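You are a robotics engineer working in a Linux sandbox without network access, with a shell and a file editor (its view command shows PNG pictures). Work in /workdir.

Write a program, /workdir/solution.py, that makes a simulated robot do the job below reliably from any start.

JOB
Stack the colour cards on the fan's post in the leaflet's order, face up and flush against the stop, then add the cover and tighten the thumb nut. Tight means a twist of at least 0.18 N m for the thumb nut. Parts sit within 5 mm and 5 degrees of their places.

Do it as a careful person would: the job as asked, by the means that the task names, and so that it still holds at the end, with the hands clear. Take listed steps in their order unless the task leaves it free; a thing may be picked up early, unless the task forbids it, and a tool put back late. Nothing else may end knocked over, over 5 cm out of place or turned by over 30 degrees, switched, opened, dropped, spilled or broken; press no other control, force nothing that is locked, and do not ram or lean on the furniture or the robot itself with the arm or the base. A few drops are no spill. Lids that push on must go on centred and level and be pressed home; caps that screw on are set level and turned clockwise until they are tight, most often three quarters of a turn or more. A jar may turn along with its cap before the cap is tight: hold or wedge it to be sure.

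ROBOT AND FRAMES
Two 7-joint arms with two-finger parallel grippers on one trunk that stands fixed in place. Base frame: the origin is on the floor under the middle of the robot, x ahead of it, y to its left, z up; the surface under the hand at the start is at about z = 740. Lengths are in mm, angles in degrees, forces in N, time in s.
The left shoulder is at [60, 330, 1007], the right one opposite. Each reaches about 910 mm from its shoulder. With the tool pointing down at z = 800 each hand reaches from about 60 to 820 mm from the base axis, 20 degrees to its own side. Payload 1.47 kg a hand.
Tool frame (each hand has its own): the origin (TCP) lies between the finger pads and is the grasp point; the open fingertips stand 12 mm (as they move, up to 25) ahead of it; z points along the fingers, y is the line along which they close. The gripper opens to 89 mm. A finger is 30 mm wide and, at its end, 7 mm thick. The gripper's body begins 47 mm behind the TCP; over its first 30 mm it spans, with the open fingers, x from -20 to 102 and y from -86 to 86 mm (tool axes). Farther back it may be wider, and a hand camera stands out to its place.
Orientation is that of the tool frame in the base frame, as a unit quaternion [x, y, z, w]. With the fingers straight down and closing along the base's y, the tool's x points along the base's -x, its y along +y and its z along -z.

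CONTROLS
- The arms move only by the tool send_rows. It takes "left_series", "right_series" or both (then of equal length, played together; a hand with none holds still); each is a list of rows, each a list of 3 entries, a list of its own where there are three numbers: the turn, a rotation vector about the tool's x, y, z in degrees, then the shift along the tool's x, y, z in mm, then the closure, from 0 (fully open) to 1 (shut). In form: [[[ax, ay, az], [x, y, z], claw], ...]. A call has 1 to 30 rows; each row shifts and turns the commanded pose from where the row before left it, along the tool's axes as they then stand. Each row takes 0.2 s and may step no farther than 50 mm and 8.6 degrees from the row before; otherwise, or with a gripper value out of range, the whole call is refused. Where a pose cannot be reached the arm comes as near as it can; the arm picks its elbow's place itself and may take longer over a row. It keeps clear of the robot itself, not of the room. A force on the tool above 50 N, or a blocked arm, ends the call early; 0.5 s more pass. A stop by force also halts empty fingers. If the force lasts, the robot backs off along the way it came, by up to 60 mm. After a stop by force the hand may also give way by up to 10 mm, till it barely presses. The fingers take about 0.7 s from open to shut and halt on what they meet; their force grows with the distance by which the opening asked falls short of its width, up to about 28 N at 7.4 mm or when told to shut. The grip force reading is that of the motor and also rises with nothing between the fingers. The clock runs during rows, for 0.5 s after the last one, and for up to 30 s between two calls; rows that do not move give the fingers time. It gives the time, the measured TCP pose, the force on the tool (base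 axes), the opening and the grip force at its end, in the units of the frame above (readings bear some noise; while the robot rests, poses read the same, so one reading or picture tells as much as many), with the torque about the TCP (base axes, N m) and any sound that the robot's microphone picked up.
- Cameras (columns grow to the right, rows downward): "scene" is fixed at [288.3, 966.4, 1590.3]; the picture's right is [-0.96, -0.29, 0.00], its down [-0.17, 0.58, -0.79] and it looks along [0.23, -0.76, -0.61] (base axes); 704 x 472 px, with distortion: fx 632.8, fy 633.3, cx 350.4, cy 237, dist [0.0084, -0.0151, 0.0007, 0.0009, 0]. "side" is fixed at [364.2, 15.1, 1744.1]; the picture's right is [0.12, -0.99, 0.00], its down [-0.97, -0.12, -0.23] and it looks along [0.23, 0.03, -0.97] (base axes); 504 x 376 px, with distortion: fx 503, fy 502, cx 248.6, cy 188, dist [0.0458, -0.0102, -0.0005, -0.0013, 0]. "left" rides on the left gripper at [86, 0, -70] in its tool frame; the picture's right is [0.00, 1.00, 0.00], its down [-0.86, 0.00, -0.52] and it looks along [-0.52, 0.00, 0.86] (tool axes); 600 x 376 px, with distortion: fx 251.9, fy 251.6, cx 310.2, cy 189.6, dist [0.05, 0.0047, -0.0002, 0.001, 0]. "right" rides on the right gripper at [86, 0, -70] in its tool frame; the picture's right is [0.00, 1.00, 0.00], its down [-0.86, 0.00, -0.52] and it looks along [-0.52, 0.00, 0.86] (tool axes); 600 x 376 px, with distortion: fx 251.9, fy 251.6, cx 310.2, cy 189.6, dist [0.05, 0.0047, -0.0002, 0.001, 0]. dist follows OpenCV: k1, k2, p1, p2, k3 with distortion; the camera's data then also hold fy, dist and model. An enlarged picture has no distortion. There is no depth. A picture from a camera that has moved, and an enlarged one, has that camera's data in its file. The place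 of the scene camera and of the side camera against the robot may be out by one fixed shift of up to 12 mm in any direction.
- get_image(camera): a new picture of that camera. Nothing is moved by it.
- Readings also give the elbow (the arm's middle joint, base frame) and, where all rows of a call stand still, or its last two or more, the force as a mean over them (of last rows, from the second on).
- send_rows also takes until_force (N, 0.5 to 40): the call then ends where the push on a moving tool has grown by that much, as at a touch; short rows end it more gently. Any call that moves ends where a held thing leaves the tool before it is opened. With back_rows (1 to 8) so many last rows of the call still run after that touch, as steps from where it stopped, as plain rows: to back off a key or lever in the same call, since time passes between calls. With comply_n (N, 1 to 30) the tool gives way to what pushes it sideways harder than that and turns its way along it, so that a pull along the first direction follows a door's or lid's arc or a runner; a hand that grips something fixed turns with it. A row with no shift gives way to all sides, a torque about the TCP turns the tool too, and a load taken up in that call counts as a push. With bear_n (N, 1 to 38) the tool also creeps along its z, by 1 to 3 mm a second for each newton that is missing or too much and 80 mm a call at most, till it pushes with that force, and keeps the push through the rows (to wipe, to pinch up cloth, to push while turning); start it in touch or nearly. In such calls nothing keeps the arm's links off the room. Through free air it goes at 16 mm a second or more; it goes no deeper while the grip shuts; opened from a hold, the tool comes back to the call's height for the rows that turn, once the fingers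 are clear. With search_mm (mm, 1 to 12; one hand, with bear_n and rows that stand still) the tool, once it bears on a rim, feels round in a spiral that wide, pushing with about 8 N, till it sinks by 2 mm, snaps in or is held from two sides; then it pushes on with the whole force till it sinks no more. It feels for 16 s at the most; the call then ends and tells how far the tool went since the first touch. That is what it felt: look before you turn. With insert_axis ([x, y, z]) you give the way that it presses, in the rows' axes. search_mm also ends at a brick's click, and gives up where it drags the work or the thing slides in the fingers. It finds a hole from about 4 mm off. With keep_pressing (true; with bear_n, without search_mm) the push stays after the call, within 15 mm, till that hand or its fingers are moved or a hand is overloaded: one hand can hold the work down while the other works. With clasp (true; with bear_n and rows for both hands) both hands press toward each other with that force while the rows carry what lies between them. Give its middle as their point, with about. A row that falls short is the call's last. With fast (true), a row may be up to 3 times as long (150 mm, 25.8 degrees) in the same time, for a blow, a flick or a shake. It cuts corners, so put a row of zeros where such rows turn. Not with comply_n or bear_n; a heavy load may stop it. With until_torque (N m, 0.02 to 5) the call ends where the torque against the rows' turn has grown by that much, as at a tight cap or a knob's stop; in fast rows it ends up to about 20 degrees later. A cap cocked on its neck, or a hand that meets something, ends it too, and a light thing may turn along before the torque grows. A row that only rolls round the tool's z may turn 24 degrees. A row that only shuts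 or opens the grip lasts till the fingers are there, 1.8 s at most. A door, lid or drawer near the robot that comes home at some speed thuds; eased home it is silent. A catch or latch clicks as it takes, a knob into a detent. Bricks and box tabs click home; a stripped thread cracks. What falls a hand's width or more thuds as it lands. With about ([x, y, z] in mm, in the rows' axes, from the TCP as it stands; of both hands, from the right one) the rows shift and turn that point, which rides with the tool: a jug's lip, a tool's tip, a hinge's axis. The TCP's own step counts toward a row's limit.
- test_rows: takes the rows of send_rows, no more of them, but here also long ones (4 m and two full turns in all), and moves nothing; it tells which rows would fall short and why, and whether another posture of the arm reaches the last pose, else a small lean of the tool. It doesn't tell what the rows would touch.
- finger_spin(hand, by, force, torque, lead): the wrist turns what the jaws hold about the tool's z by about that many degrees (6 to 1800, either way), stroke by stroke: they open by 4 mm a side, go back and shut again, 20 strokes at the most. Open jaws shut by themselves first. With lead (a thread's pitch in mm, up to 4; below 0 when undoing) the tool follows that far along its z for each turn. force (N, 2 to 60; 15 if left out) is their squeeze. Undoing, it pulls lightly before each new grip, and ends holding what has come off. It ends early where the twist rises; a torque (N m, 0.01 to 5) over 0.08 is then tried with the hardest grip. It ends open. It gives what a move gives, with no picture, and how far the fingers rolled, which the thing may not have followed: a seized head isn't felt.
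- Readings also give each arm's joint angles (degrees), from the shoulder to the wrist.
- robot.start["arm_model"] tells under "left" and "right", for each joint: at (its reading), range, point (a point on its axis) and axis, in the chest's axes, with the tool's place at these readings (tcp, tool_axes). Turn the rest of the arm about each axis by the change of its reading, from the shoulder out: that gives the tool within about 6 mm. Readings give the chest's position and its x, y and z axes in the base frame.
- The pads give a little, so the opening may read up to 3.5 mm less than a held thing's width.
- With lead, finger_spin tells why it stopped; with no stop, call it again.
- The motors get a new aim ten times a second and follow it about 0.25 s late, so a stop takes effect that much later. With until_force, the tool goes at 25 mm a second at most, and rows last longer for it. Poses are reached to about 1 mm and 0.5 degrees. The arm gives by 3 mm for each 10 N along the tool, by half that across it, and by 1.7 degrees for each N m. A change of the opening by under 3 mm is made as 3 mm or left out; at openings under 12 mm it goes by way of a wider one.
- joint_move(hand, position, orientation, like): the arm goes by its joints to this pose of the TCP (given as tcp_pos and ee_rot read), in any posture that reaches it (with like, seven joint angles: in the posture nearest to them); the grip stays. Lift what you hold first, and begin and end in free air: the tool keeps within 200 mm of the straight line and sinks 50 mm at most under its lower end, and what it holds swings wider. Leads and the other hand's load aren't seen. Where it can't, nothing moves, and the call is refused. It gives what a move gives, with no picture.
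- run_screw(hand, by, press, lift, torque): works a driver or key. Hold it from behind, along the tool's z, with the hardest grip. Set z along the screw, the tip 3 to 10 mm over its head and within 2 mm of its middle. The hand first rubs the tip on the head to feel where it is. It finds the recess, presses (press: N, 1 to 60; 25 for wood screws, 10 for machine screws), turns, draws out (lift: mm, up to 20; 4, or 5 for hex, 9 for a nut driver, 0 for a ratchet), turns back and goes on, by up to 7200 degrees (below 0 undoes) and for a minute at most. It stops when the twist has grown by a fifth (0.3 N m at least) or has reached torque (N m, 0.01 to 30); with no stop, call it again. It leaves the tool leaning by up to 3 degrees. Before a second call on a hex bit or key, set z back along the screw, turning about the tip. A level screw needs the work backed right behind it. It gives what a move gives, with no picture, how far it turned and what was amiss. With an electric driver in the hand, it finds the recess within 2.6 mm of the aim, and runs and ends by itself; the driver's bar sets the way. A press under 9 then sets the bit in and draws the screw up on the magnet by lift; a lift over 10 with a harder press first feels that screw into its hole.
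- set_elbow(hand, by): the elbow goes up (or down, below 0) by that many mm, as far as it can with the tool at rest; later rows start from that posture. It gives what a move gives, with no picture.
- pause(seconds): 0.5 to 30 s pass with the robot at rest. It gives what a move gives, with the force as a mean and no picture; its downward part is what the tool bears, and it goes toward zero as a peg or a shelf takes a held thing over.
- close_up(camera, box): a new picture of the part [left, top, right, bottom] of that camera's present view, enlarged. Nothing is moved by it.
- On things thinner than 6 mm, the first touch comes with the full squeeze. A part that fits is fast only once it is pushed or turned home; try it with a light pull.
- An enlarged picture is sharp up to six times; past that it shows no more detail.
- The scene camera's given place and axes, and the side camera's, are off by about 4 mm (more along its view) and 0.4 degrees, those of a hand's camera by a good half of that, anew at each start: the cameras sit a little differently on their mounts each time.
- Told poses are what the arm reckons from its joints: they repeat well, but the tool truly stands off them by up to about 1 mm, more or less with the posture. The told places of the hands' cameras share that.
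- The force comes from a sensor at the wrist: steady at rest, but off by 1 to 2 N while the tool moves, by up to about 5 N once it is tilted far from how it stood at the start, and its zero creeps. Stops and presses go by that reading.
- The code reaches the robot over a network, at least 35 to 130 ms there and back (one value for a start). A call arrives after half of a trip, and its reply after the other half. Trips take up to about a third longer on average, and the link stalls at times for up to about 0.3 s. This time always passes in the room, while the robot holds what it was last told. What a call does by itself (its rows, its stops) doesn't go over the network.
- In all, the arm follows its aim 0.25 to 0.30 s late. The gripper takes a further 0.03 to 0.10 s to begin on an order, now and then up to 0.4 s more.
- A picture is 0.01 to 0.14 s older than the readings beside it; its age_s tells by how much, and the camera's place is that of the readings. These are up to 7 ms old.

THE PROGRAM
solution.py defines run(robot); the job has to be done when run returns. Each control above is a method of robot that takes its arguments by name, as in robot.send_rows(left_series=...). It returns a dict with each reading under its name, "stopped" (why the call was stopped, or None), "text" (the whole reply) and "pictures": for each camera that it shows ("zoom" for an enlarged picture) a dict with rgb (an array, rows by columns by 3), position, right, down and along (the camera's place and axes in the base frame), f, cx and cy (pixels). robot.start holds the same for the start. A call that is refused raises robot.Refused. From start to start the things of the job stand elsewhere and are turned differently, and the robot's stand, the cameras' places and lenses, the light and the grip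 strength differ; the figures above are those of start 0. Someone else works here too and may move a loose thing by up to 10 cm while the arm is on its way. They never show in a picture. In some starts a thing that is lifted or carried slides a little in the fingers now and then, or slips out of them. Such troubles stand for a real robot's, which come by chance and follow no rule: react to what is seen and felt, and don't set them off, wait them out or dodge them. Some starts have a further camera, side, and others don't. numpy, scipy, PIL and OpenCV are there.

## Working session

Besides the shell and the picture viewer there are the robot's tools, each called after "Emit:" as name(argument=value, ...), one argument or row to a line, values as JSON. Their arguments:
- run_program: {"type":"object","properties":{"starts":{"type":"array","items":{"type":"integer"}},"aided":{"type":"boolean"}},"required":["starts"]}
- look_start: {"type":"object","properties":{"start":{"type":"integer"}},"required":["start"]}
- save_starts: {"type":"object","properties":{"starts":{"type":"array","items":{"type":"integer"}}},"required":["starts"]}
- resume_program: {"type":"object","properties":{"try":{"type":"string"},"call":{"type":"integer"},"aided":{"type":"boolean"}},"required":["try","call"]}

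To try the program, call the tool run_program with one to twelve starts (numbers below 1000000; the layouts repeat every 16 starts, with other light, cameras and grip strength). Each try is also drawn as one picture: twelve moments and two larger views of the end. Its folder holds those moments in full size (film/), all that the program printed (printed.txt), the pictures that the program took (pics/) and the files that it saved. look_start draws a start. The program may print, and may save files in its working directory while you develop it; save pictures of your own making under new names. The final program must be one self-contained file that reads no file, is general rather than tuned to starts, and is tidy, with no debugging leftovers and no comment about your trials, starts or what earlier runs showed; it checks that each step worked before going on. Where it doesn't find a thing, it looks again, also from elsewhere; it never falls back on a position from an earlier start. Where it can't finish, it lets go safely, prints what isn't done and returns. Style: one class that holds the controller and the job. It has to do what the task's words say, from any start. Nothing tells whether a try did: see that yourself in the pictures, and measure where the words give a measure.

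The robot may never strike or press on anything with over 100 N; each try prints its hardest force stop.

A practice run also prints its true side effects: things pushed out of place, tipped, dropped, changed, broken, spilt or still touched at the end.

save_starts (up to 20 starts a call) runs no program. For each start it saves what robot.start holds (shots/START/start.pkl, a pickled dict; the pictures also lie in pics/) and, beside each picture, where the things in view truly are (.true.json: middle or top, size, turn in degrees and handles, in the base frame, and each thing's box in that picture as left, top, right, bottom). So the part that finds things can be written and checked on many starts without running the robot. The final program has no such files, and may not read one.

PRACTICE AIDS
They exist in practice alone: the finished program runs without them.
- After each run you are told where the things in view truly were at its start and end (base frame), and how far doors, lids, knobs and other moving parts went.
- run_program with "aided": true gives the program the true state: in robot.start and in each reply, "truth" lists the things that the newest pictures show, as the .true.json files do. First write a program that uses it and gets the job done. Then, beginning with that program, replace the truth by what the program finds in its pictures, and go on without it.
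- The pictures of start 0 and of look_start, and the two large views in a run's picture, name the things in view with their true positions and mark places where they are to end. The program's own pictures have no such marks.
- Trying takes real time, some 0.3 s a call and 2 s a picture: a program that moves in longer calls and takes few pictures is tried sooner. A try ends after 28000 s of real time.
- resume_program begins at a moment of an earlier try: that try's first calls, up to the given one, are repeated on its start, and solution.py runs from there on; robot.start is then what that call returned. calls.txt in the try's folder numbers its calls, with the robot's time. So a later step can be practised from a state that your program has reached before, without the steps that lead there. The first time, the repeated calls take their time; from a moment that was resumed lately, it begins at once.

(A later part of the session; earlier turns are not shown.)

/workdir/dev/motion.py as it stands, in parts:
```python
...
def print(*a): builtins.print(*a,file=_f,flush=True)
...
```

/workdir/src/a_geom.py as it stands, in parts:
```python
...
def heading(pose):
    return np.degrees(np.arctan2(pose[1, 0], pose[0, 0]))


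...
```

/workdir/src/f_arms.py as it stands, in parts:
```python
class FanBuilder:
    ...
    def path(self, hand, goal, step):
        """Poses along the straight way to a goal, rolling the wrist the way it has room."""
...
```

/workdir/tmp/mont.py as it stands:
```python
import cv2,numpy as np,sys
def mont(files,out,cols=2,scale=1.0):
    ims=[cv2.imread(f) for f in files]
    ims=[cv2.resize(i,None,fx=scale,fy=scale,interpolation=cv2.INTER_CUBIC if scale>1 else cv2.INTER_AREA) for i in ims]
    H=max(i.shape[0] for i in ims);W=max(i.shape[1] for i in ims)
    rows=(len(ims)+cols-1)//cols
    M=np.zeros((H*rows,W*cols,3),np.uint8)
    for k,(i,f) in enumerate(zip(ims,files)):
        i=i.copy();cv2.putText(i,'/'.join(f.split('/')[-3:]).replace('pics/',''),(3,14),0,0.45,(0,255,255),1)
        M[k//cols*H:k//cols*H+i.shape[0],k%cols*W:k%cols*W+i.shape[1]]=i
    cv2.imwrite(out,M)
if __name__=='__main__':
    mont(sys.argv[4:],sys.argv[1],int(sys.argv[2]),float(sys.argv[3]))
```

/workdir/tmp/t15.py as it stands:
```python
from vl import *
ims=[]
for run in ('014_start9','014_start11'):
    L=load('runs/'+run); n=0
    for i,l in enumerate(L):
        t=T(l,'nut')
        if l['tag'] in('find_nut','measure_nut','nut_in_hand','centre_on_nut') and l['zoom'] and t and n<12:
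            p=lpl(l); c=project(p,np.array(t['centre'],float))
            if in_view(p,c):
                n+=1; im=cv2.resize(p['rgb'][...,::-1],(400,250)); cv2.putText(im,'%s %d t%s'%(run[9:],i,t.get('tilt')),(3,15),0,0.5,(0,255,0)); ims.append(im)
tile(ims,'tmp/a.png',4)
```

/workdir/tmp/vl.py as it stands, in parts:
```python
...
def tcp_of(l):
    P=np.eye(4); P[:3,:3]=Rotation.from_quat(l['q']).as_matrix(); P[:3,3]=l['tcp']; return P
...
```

View /workdir/tmp/a.png

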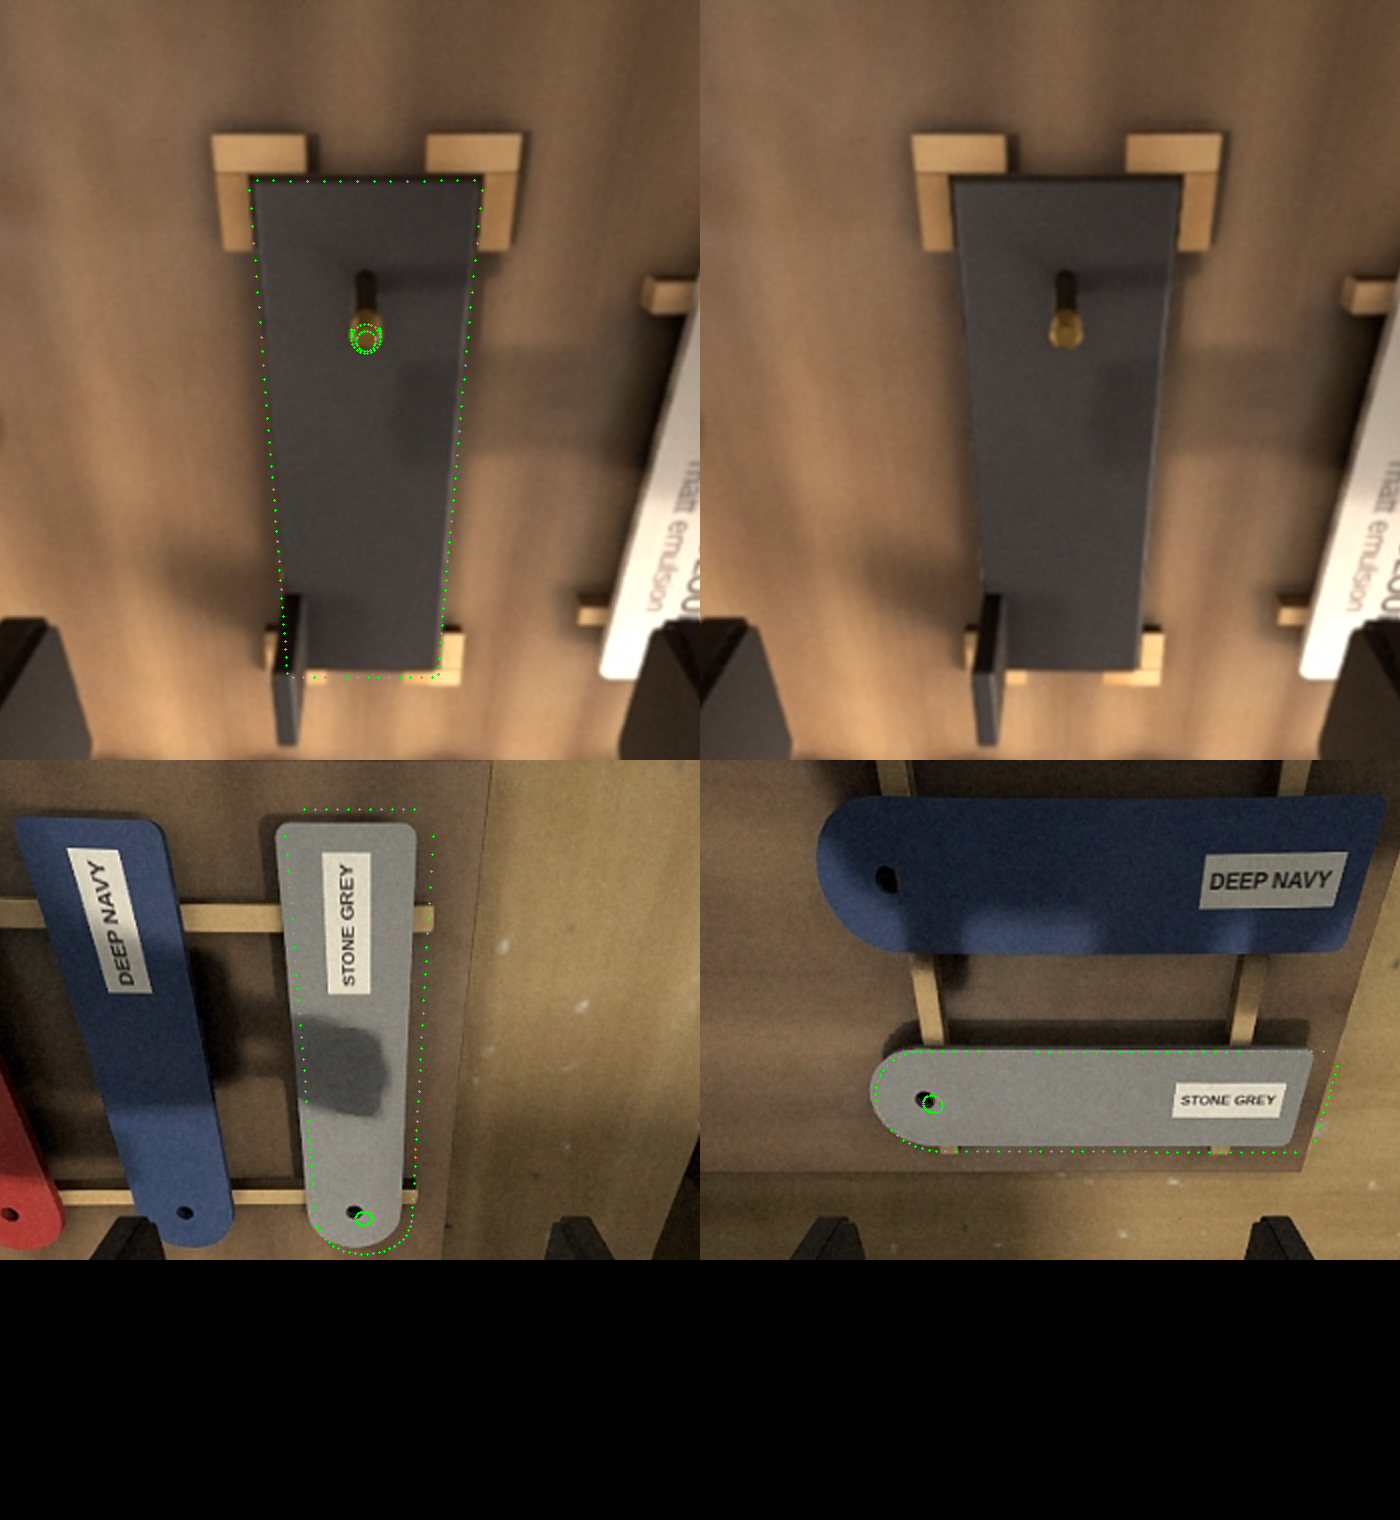

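```bash
cd /workdir && cat > tmp/lg.py <<'EOF'
import json,glob,os,numpy as np
def load(run):
    log=json.load(open(f'{run}/log.json'))
    files=sorted((f for f in glob.glob(f'{run}/pics/*.png') if not os.path.basename(f).startswith('000_')),key=lambda f:int(os.path.basename(f).split('_')[0]))
    k=0
    for l in log:
        if 'zoom' in l:
            while not files[k].endswith(('zoom' if l['zoom'] else l['cam'])+'.png'): k+=1
        l['file']=files[k]; k+=1
    return log
EOF
rm tmp/a.png; python3 tmp/t15.py && ls -la tmp/a.png
```

```text
-rw-r--r-- 1 agent agent 3235382 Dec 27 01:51 tmp/a.png
```

View /workdir/tmp/a.png

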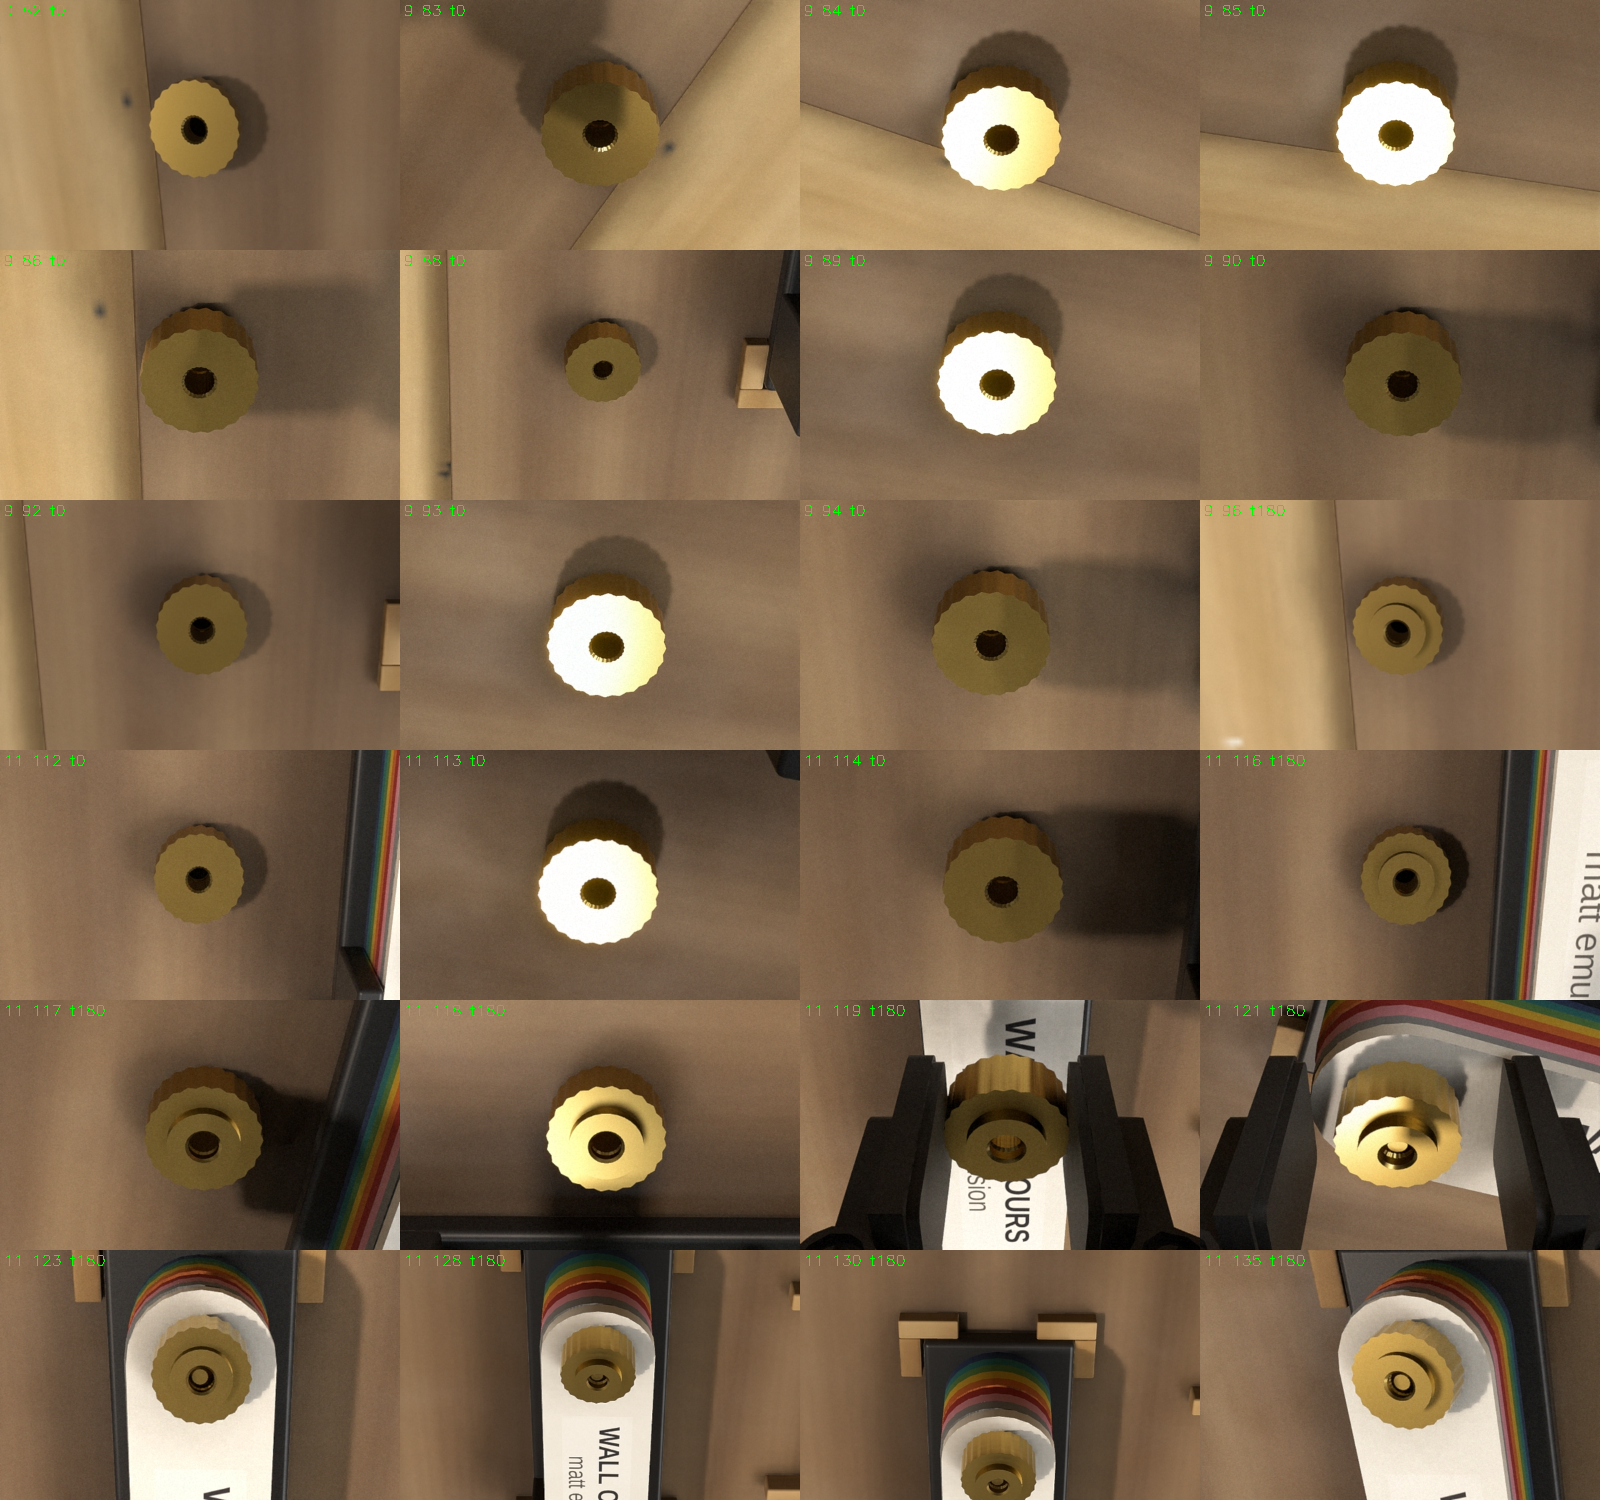

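```bash
cd /workdir && cat runs/014_start11/printed.txt | tail -5; ls runs/014_start11/film; python3 - <<'EOF'
import sys; sys.path.insert(0,'tmp')
from vl import *
L=load('runs/014_start11')
for i,l in enumerate(L):
    if l['tag']=='views' and l['time']>730: print(i,l['time'],l['cam'],l['tcp'],round(heading(tcp_of(l))))
EOF
grep -n "rack" -r runs/014_start11/*.txt | head
```

```text
Stopped with 9 of 9 cards on the post: the thumb nut was not found.
Not done: tighten the thumb nut.
00_0s.png
01_41s.png
02_86s.png
03_113s.png
04_161s.png
05_228s.png
06_321s.png
07_464s.png
08_607s.png
09_702s.png
10_819s.png
11_927s.png
122 738.8 right [531.9, -20.0, 989.1] 90
127 752.8 left [532.0, 140.8, 990.0] 90
134 779.2 right [617.0, -19.7, 988.1] 90
136 786.9 left [616.9, 140.8, 989.9] 90
141 799.0 right [616.6, -179.2, 989.7] 90
144 803.5 right [639.5, -19.7, 989.9] 90
146 810.0 right [616.0, -19.0, 990.1] -90
148 824.2 left [617.2, 140.5, 991.0] -90
153 840.9 right [616.6, -179.5, 991.2] -90
155 844.8 right [640.3, -20.1, 991.0] -90
157 849.2 right [616.4, -19.5, 950.3] 0
163 865.1 left [616.7, 141.0, 950.2] 0
169 879.7 right [616.3, -178.6, 949.5] 0
175 888.9 right [639.6, -18.8, 950.2] 0
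181 900.7 right [617.0, -19.2, 1030.1] 150
183 909.3 left [616.7, 140.9, 1028.9] 150
185 917.2 right [616.4, -179.9, 1031.2] 150
186 919.8 right [639.6, -18.7, 1029.1] 150
```

View /workdir/runs/014_start11/film.png

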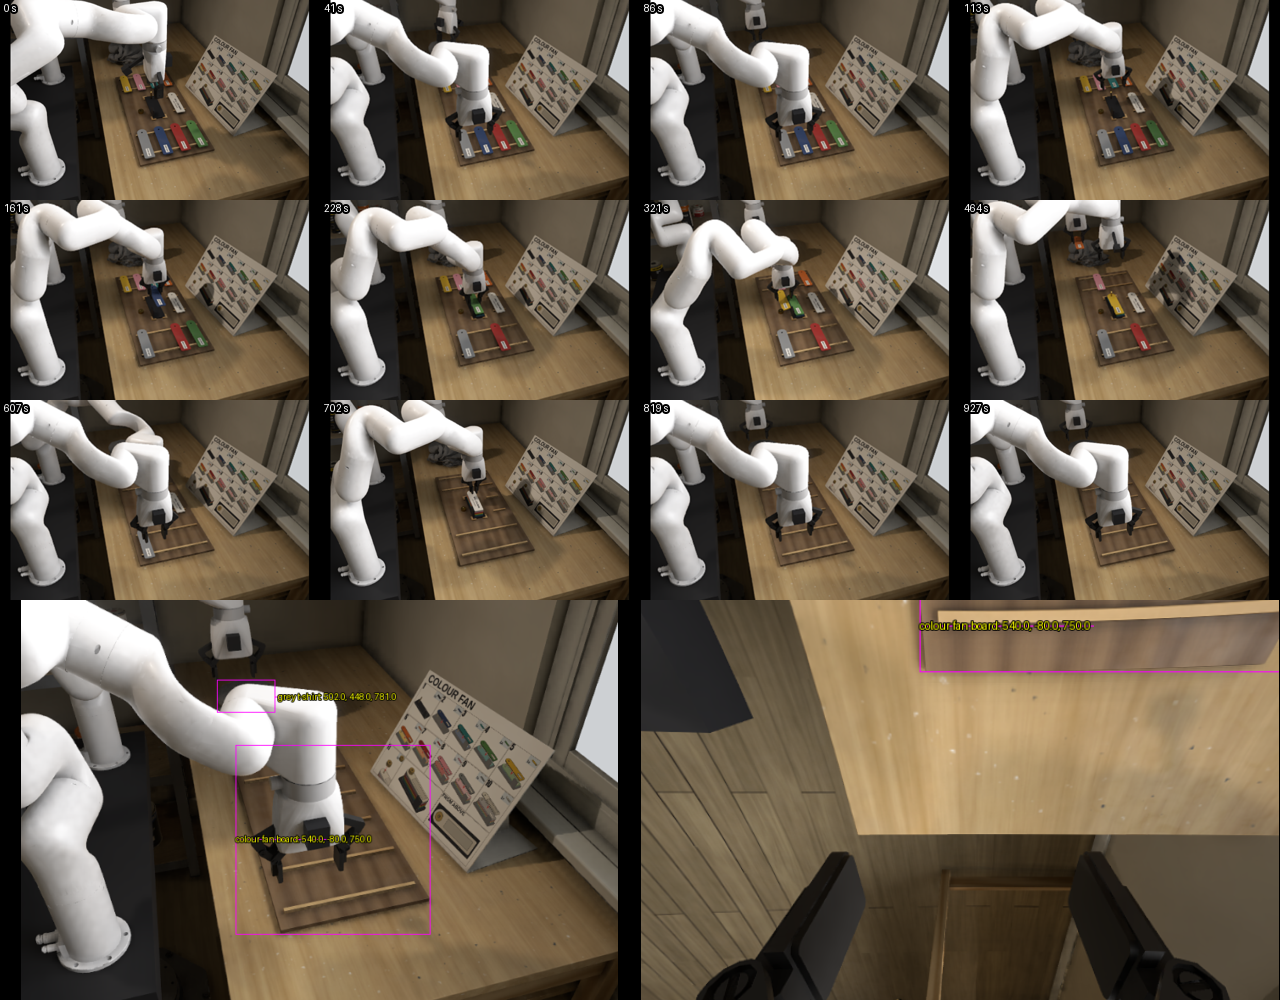

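```bash
cd /workdir && sed -n '/DROP 3/,/@@ add_card/p' runs/014_start11/out.txt | grep -v "best_fit\|^ *#" | cut -c1-260 | head -40;  grep "^ *! " runs/014_start11/out.txt | cut -c1-200
```

```text
   ** DROP 3 at 6/7 <519.0 -63.4 852.4 h91.0 t179.8> TRUE yellow [492.0, -15.0, 764.0] y-89.0 t32
   card_in_hand[left <52.1 0.1 15.8 h-0.1 t180.0>] -> None
  thread -> False
  find_card [card<518.2 -11.3 836.7 h91.0 t0.0>] t=247
    .cards_in -> [<576.5 -243.9 763.0 h89.9 t0.0> <433.1 -242.4 764.1 h89.8 t0.0> <635.6 -19.0 763.6 h89.7 t0.1> <530.7 -19.6 777.8 h91.5 t2.7>]
   spot_card[pic [519.26 -71.26] card<518.2 -11.3 836.7 h91.0 t0.0>] -> False TRUE yellow [492.0, -15.0, 764.0] y-89.0 t32
    .cards_in -> [<629.4 -14.2 774.1 h90.4 t1.8> <490.7 42.3 759.9 h90.6 t30.0> <636.2 -25.7 758.7 h89.4 t0.2> <528.5 -15.6 779.8 h91.4 t3.9>]
   spot_card[pic [519.26  88.74] card<490.7 42.3 759.9 h90.6 t30.0>] -> True TRUE yellow [492.0, -15.0, 764.0] y-89.0 t32
  find_card -> None TRUE yellow [492.0, -15.0, 764.0] y-89.0 t32
  choose_grip[card<490.7 42.3 759.9 h90.6 t30.0> [52]] -> [left 40 <-40.0 0.0 15.7 h0.0 t180.0>]
   .fit_card -> fit<491.9 44.0 762.1 h90.4 t30.1> s0.97 [1. 1. 1. 1.] v0.91
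  sight_card[left card<491.9 44.0 762.1 h90.4 t30.1>] -> True TRUE yellow [492.0, -15.0, 764.0] y-89.0 t32
   .fit_card -> fit<491.2 43.4 763.5 h90.4 t31.6> s1.00 [1. 1. 1. 1.] v1.00
  sight_card[left card<491.2 43.4 763.5 h90.4 t31.6>] -> True TRUE yellow [492.0, -15.0, 764.0] y-89.0 t32
   ! 293.5 left at <478.0 3.6 787.1 h90.5 t149.2> aim <483.3 3.2 776.6 h90.4 t148.4> op 47.6 F [0.8, -0.5, 1.2] stopped in row 5 (left hand): the force on the tool changed by as much as was asked; the commanded pose now li [] J 
  take_card[left card<491.2 43.4 763.5 h90.4 t31.6> <-40.0 0.0 15.7 h0.0 t180.0>] -> None
  choose_grip[card<491.2 43.4 763.5 h90.4 t31.6> [52 40]] -> [right 65 <-65.0 0.0 15.7 h0.0 t180.0>]
  ! 299.6 left at <430.1 292.9 955.8 h89.7 t178.8> aim <430.0 299.2 960.0 h90.0 t180.0> op 47.6 F [0.3, -0.2, -0.4] stopped in row 8 (left hand): the arm was blocked (forearm on something outside); the commanded pose is now th [] J 
  ! 300.7 left at <429.8 294.3 965.1 h90.0 t177.9> aim <430.0 299.2 960.0 h90.0 t180.0> op 48.1 F [0.1, 0.0, -0.8] stopped (left hand): the arm was blocked (forearm on something outside); the commanded pose is now the measure [] J 
   .fit_card -> fit<492.2 44.2 765.7 h89.7 t27.3> s0.97 [1. 1. 1. 1.] v0.94
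  sight_card[right card<492.2 44.2 765.7 h89.7 t27.3>] -> True TRUE yellow [492.0, -16.0, 762.0] y-90.0 t25
   .fit_card -> fit<492.9 44.1 762.8 h89.7 t25.9> s1.00 [1. 1. 1. 1.] v1.00
  sight_card[right card<492.9 44.1 762.8 h89.7 t25.9>] -> True TRUE yellow [492.0, -16.0, 762.0] y-90.0 t25
   ! 310.2 right at <481.3 -21.2 785.8 h89.7 t153.8> aim <485.7 -20.9 776.7 h89.7 t154.1> op 47.6 F [-0.3, -0.1, 1.5] stopped in row 6 (right hand): the force on the tool changed by as much as was asked; the commanded pose now l [] J 
  take_card[right card<492.9 44.1 762.8 h89.7 t25.9> <-65.0 0.0 15.7 h0.0 t180.0>] -> None
  choose_grip[card<492.9 44.1 762.8 h89.7 t25.9> [52 40 65]] -> [right 78 <-78.0 0.0 15.7 h0.0 t180.0>]
   .fit_card -> fit<491.7 44.4 762.1 h90.0 t0.0> s0.91 [1.   1.   0.3  0.83] v0.99
  sight_card[right card<491.7 44.4 762.1 h90.0 t0.0>] -> True TRUE yellow [491.0, -15.0, 760.0] y-90.0 t17
   .fit_card -> fit<489.8 44.9 754.9 h90.7 t0.0> s0.78 [1.   1.   0.09 0.5 ] v0.92
  sight_card[right card<489.8 44.9 754.9 h90.7 t0.0>] -> True TRUE yellow [489.0, -15.0, 760.0] y-89.0 t16
   ! 323.5 right at <492.0 -32.9 795.9 h90.2 t179.8> aim <490.7 -33.1 770.6 h90.7 t180.0> op 48.4 F [-0.2, 0.2, 0.2] stopped in row 3 (right hand): the force on the tool changed by as much as was asked; the commanded pose now l [] J 
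  take_card[right card<489.8 44.9 754.9 h90.7 t0.0> <-78.0 0.0 15.7 h0.0 t180.0>] -> None
  choose_grip[card<489.8 44.9 754.9 h90.7 t0.0> [52 40 65 78]] -> [left 40 <-40.0 0.0 15.7 h0.0 t180.0>]
  ! 331.4 right at <474.0 -172.4 884.7 h89.8 t179.7> aim <430.0 -460.8 960.0 h90.0 t180.0> op 48.1 F [0.5, -1.4, -0.9] stopped in row 6 (left hand): the arm was blocked (forearm on something outside); the commanded pose is now th [] J 
  ! 334.9 left at <429.1 291.9 961.8 h90.5 t177.7> aim <490.3 4.9 852.8 h90.7 t180.0> op 60.0 F [0.2, 0.0, -0.3] stopped in row 2 (left hand): the arm was blocked (forearm on something outside); the commanded pose is now th [] J 
   .fit_card -> fit<486.6 44.8 758.5 h90.6 t0.0> s0.84 [1.   0.58 0.27 0.96] v1.00
    .cards_in -> [<503.4 205.9 763.7 h89.7 t0.0> <485.9 49.1 762.2 h90.5 t13.7> <644.7 205.6 766.4 h89.5 t0.1> <660.6 193.2 747.3 h87.8 t6.8> <526.9 -11.0 776.4 h92.6 t1.7> <482.4 66.1 775.7 h93.7 t14.0> <532.4 -30.4 763.1 h92.0 t0.1> <538.6 -54.7 749.3 h89.3 
   spot_card[pic [489.77  44.86 754.93] card<485.9 49.1 762.2 h90.5 t13.7>] -> True TRUE yellow [489.0, -15.0, 759.0] y-89.0 t15
  sight_card[left card<485.9 49.1 762.2 h90.5 t13.7>] -> False TRUE yellow [489.0, -15.0, 759.0] y-89.0 t15
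  choose_grip[card<485.9 49.1 762.2 h90.5 t13.7> [52 40 65 78]] -> [left 40 <-40.0 0.0 15.7 h0.0 t180.0>]
   ! 79.7 left at <432.2 152.9 790.3 h90.2 t179.9> aim <431.8 152.5 774.7 h90.0 t180.0> op 19.7 F [-0.3, -0.2, 0.4] stopped in row 11 (left hand): the force on the tool changed by as much as was asked
   ! 82.3 left at <432.3 153.1 790.4 h90.2 t179.9> aim <431.8 152.5 774.7 h90.0 t180.0> op 19.7 F [0.1, -0.2, 0.1] stopped in row 6 (left hand): the force on the tool changed by as much as was asked; 
   ! 106.6 right at <432.3 -297.5 790.3 h90.2 t179.7> aim <432.9 -297.4 776.5 h90.0 t180.0> op 19.7 F [0.1, -0.1, 0.2] stopped in row 11 (right hand): the force on the tool changed by as much as was a
   ! 109.2 right at <433.7 -296.9 790.2 h90.2 t179.7> aim <432.9 -297.4 776.5 h90.0 t180.0> op 19.7 F [-0.2, 0.3, 0.1] stopped in row 6 (right hand): the force on the tool changed by as much as was as
  ! 121.2 right at <531.8 -70.1 786.2 h90.2 t179.8> aim <530.7 -70.2 770.8 h89.8 t180.0> op 20.0 F [-0.1, 0.1, 0.2] stopped in row 11 (right hand): the force on the tool changed by as much as was aske
  ! 123.8 right at <531.6 -70.2 786.2 h90.2 t179.9> aim <530.7 -70.2 770.8 h89.8 t180.0> op 19.7 F [-0.2, 0.2, 0.3] stopped in row 6 (right hand): the force on the tool changed by as much as was asked
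   ! 293.5 left at <478.0 3.6 787.1 h90.5 t149.2> aim <483.3 3.2 776.6 h90.4 t148.4> op 47.6 F [0.8, -0.5, 1.2] stopped in row 5 (left hand): the force on the tool changed by as much as was asked; the
  ! 299.6 left at <430.1 292.9 955.8 h89.7 t178.8> aim <430.0 299.2 960.0 h90.0 t180.0> op 47.6 F [0.3, -0.2, -0.4] stopped in row 8 (left hand): the arm was blocked (forearm on something outside); th
  ! 300.7 left at <429.8 294.3 965.1 h90.0 t177.9> aim <430.0 299.2 960.0 h90.0 t180.0> op 48.1 F [0.1, 0.0, -0.8] stopped (left hand): the arm was blocked (forearm on something outside); the commande
   ! 310.2 right at <481.3 -21.2 785.8 h89.7 t153.8> aim <485.7 -20.9 776.7 h89.7 t154.1> op 47.6 F [-0.3, -0.1, 1.5] stopped in row 6 (right hand): the force on the tool changed by as much as was ask
   ! 323.5 right at <492.0 -32.9 795.9 h90.2 t179.8> aim <490.7 -33.1 770.6 h90.7 t180.0> op 48.4 F [-0.2, 0.2, 0.2] stopped in row 3 (right hand): the force on the tool changed by as much as was aske
  ! 331.4 right at <474.0 -172.4 884.7 h89.8 t179.7> aim <430.0 -460.8 960.0 h90.0 t180.0> op 48.1 F [0.5, -1.4, -0.9] stopped in row 6 (left hand): the arm was blocked (forearm on something outside);
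  ! 334.9 left at <429.1 291.9 961.8 h90.5 t177.7> aim <490.3 4.9 852.8 h90.7 t180.0> op 60.0 F [0.2, 0.0, -0.3] stopped in row 2 (left hand): the arm was blocked (forearm on something outside); the c
  ! 350.3 left at <429.8 290.6 960.2 h91.1 t177.2> aim <482.6 9.0 874.7 h90.5 t166.3> op 60.0 F [0.3, -0.3, -0.3] stopped in row 2 (left hand): the arm was blocked (forearm on something outside); the 
  ! 351.5 left at <430.6 289.0 957.0 h91.9 t176.9> aim <476.5 8.6 800.1 h90.6 t165.6> op 59.7 F [0.3, -0.3, -0.5] stopped in row 2 (left hand): the arm was blocked (forearm on something outside); the 
   ! 354.0 left at <432.1 287.8 954.2 h92.4 t176.5> aim <448.9 190.3 893.2 h91.4 t173.7> op 47.6 F [0.3, 0.1, 0.1] stopped in row 3 (left hand): the arm was blocked (forearm on something outside); the
  ! 357.1 left at <432.6 284.7 952.8 h92.6 t175.8> aim <481.9 12.1 876.5 h88.5 t163.3> op 59.7 F [0.0, -0.2, -0.1] stopped in row 2 (left hand): the arm was blocked (forearm on something outside); the
  ! 358.2 left at <434.7 282.3 950.0 h93.3 t175.4> aim <475.5 12.1 801.6 h88.5 t163.1> op 59.7 F [0.5, 0.2, 0.0] stopped in row 2 (left hand): the arm was blocked (forearm on something outside); the c
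   ! 377.3 left at <482.0 21.6 783.9 h88.8 t163.4> aim <483.2 12.6 778.6 h88.6 t162.8> op 48.1 F [0.4, -0.2, -0.2] stopped in row 20 (left hand): the force on the tool changed by as much as was asked;
   ! 401.1 left at <541.9 -76.6 852.1 h91.1 t179.7> aim <532.0 -98.1 852.8 h91.3 t180.0> op 40.0 F [0.2, -0.2, 0.0]  ['row 7 (row 7: joint 1 at its end (1 is at the shoulder); short by 24.0 mm and 0.0
     ! 406.7 left at <473.5 145.3 920.3 h90.2 t179.6> aim <430.0 299.3 960.0 h90.0 t180.0> op 40.0 F [0.4, 0.0, -0.3] stopped in row 9 (left hand): the arm was blocked (upper arm on something outside)
     ! 408.7 left at <478.2 154.1 953.7 h90.6 t179.1> aim <430.0 299.3 960.0 h90.0 t180.0> op 40.0 F [0.2, -0.2, -0.2] stopped (left hand): the arm was blocked (upper arm on something outside); the co
     ! 417.4 right at <538.9 80.4 988.6 h89.7 t179.3> aim <530.7 159.3 990.0 h90.0 t180.0> op 88.7 F [-1.2, -5.2, -0.3] stopped in row 5 (left hand): the arm was blocked (hand on the other arm); the c
   ! 446.2 left at <531.7 -113.7 864.7 h91.2 t177.0> aim <533.6 -98.5 852.8 h91.7 t179.7> op 40.0 F [0.3, -0.2, -0.4]  [] J [73.0, 47.1, -44.8, 78.9, 36.2, 65.5, 115.0]
     ! 450.6 left at <431.4 288.6 956.2 h89.7 t179.5> aim <430.0 300.0 960.0 h90.0 t180.0> op 40.0 F [0.2, -0.1, -0.4] stopped in row 11 (left hand): the arm was blocked (forearm on something outside)
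     ! 451.6 left at <429.2 286.7 956.6 h89.2 t179.4> aim <430.0 300.0 960.0 h90.0 t180.0> op 40.0 F [-0.1, -0.1, -0.3] stopped (left hand): the arm was blocked (forearm on something outside); the com
  ! 528.6 left at <430.2 284.8 955.0 h90.0 t179.5> aim <430.0 298.8 960.0 h90.0 t180.0> op 49.9 F [0.0, -0.6, -0.2] stopped in row 11 (left hand): the arm was blocked (forearm on something outside); t
   ! 567.5 right at <548.3 -179.4 797.6 h91.7 t161.1> aim <547.1 -178.0 793.2 h91.7 t160.8> op 48.1 F [-0.4, -0.5, 1.7] stopped in row 6 (right hand): the force on the tool changed by as much as was a
  ! 730.3 right at <530.9 -19.6 822.6 h17.8 t179.8> aim <530.9 -20.8 837.1 h90.3 t180.0> op 26.1 F [-1.5, -2.0, 4.1]  [] J [27.1, 27.8, 7.0, 104.7, -4.6, 47.7, 18.4]
```

```bash
cd /workdir && ls && wc -l src/* dev/* && cat build.sh
```

```text
__pycache__
build.sh
dev
out.txt
pics
runs
shots
solution.py
src
start0
tmp
  120 src/a_geom.py
  100 src/b_shapes.py
  135 src/c_vision.py
  146 src/d_colour.py
  205 src/f_arms.py
  564 src/g_job.py
   73 dev/base0.py
   94 dev/debug.py
   38 dev/e1.py
   40 dev/e2.py
   18 dev/e3.py
   13 dev/e4.py
   98 dev/e5.py
    7 dev/e6.py
   26 dev/fault.py
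   96 dev/motion.py
 1773 total
#!/bin/sh
# ./build.sh [extra files appended]
cat src/*.py "$@" > solution.py
```

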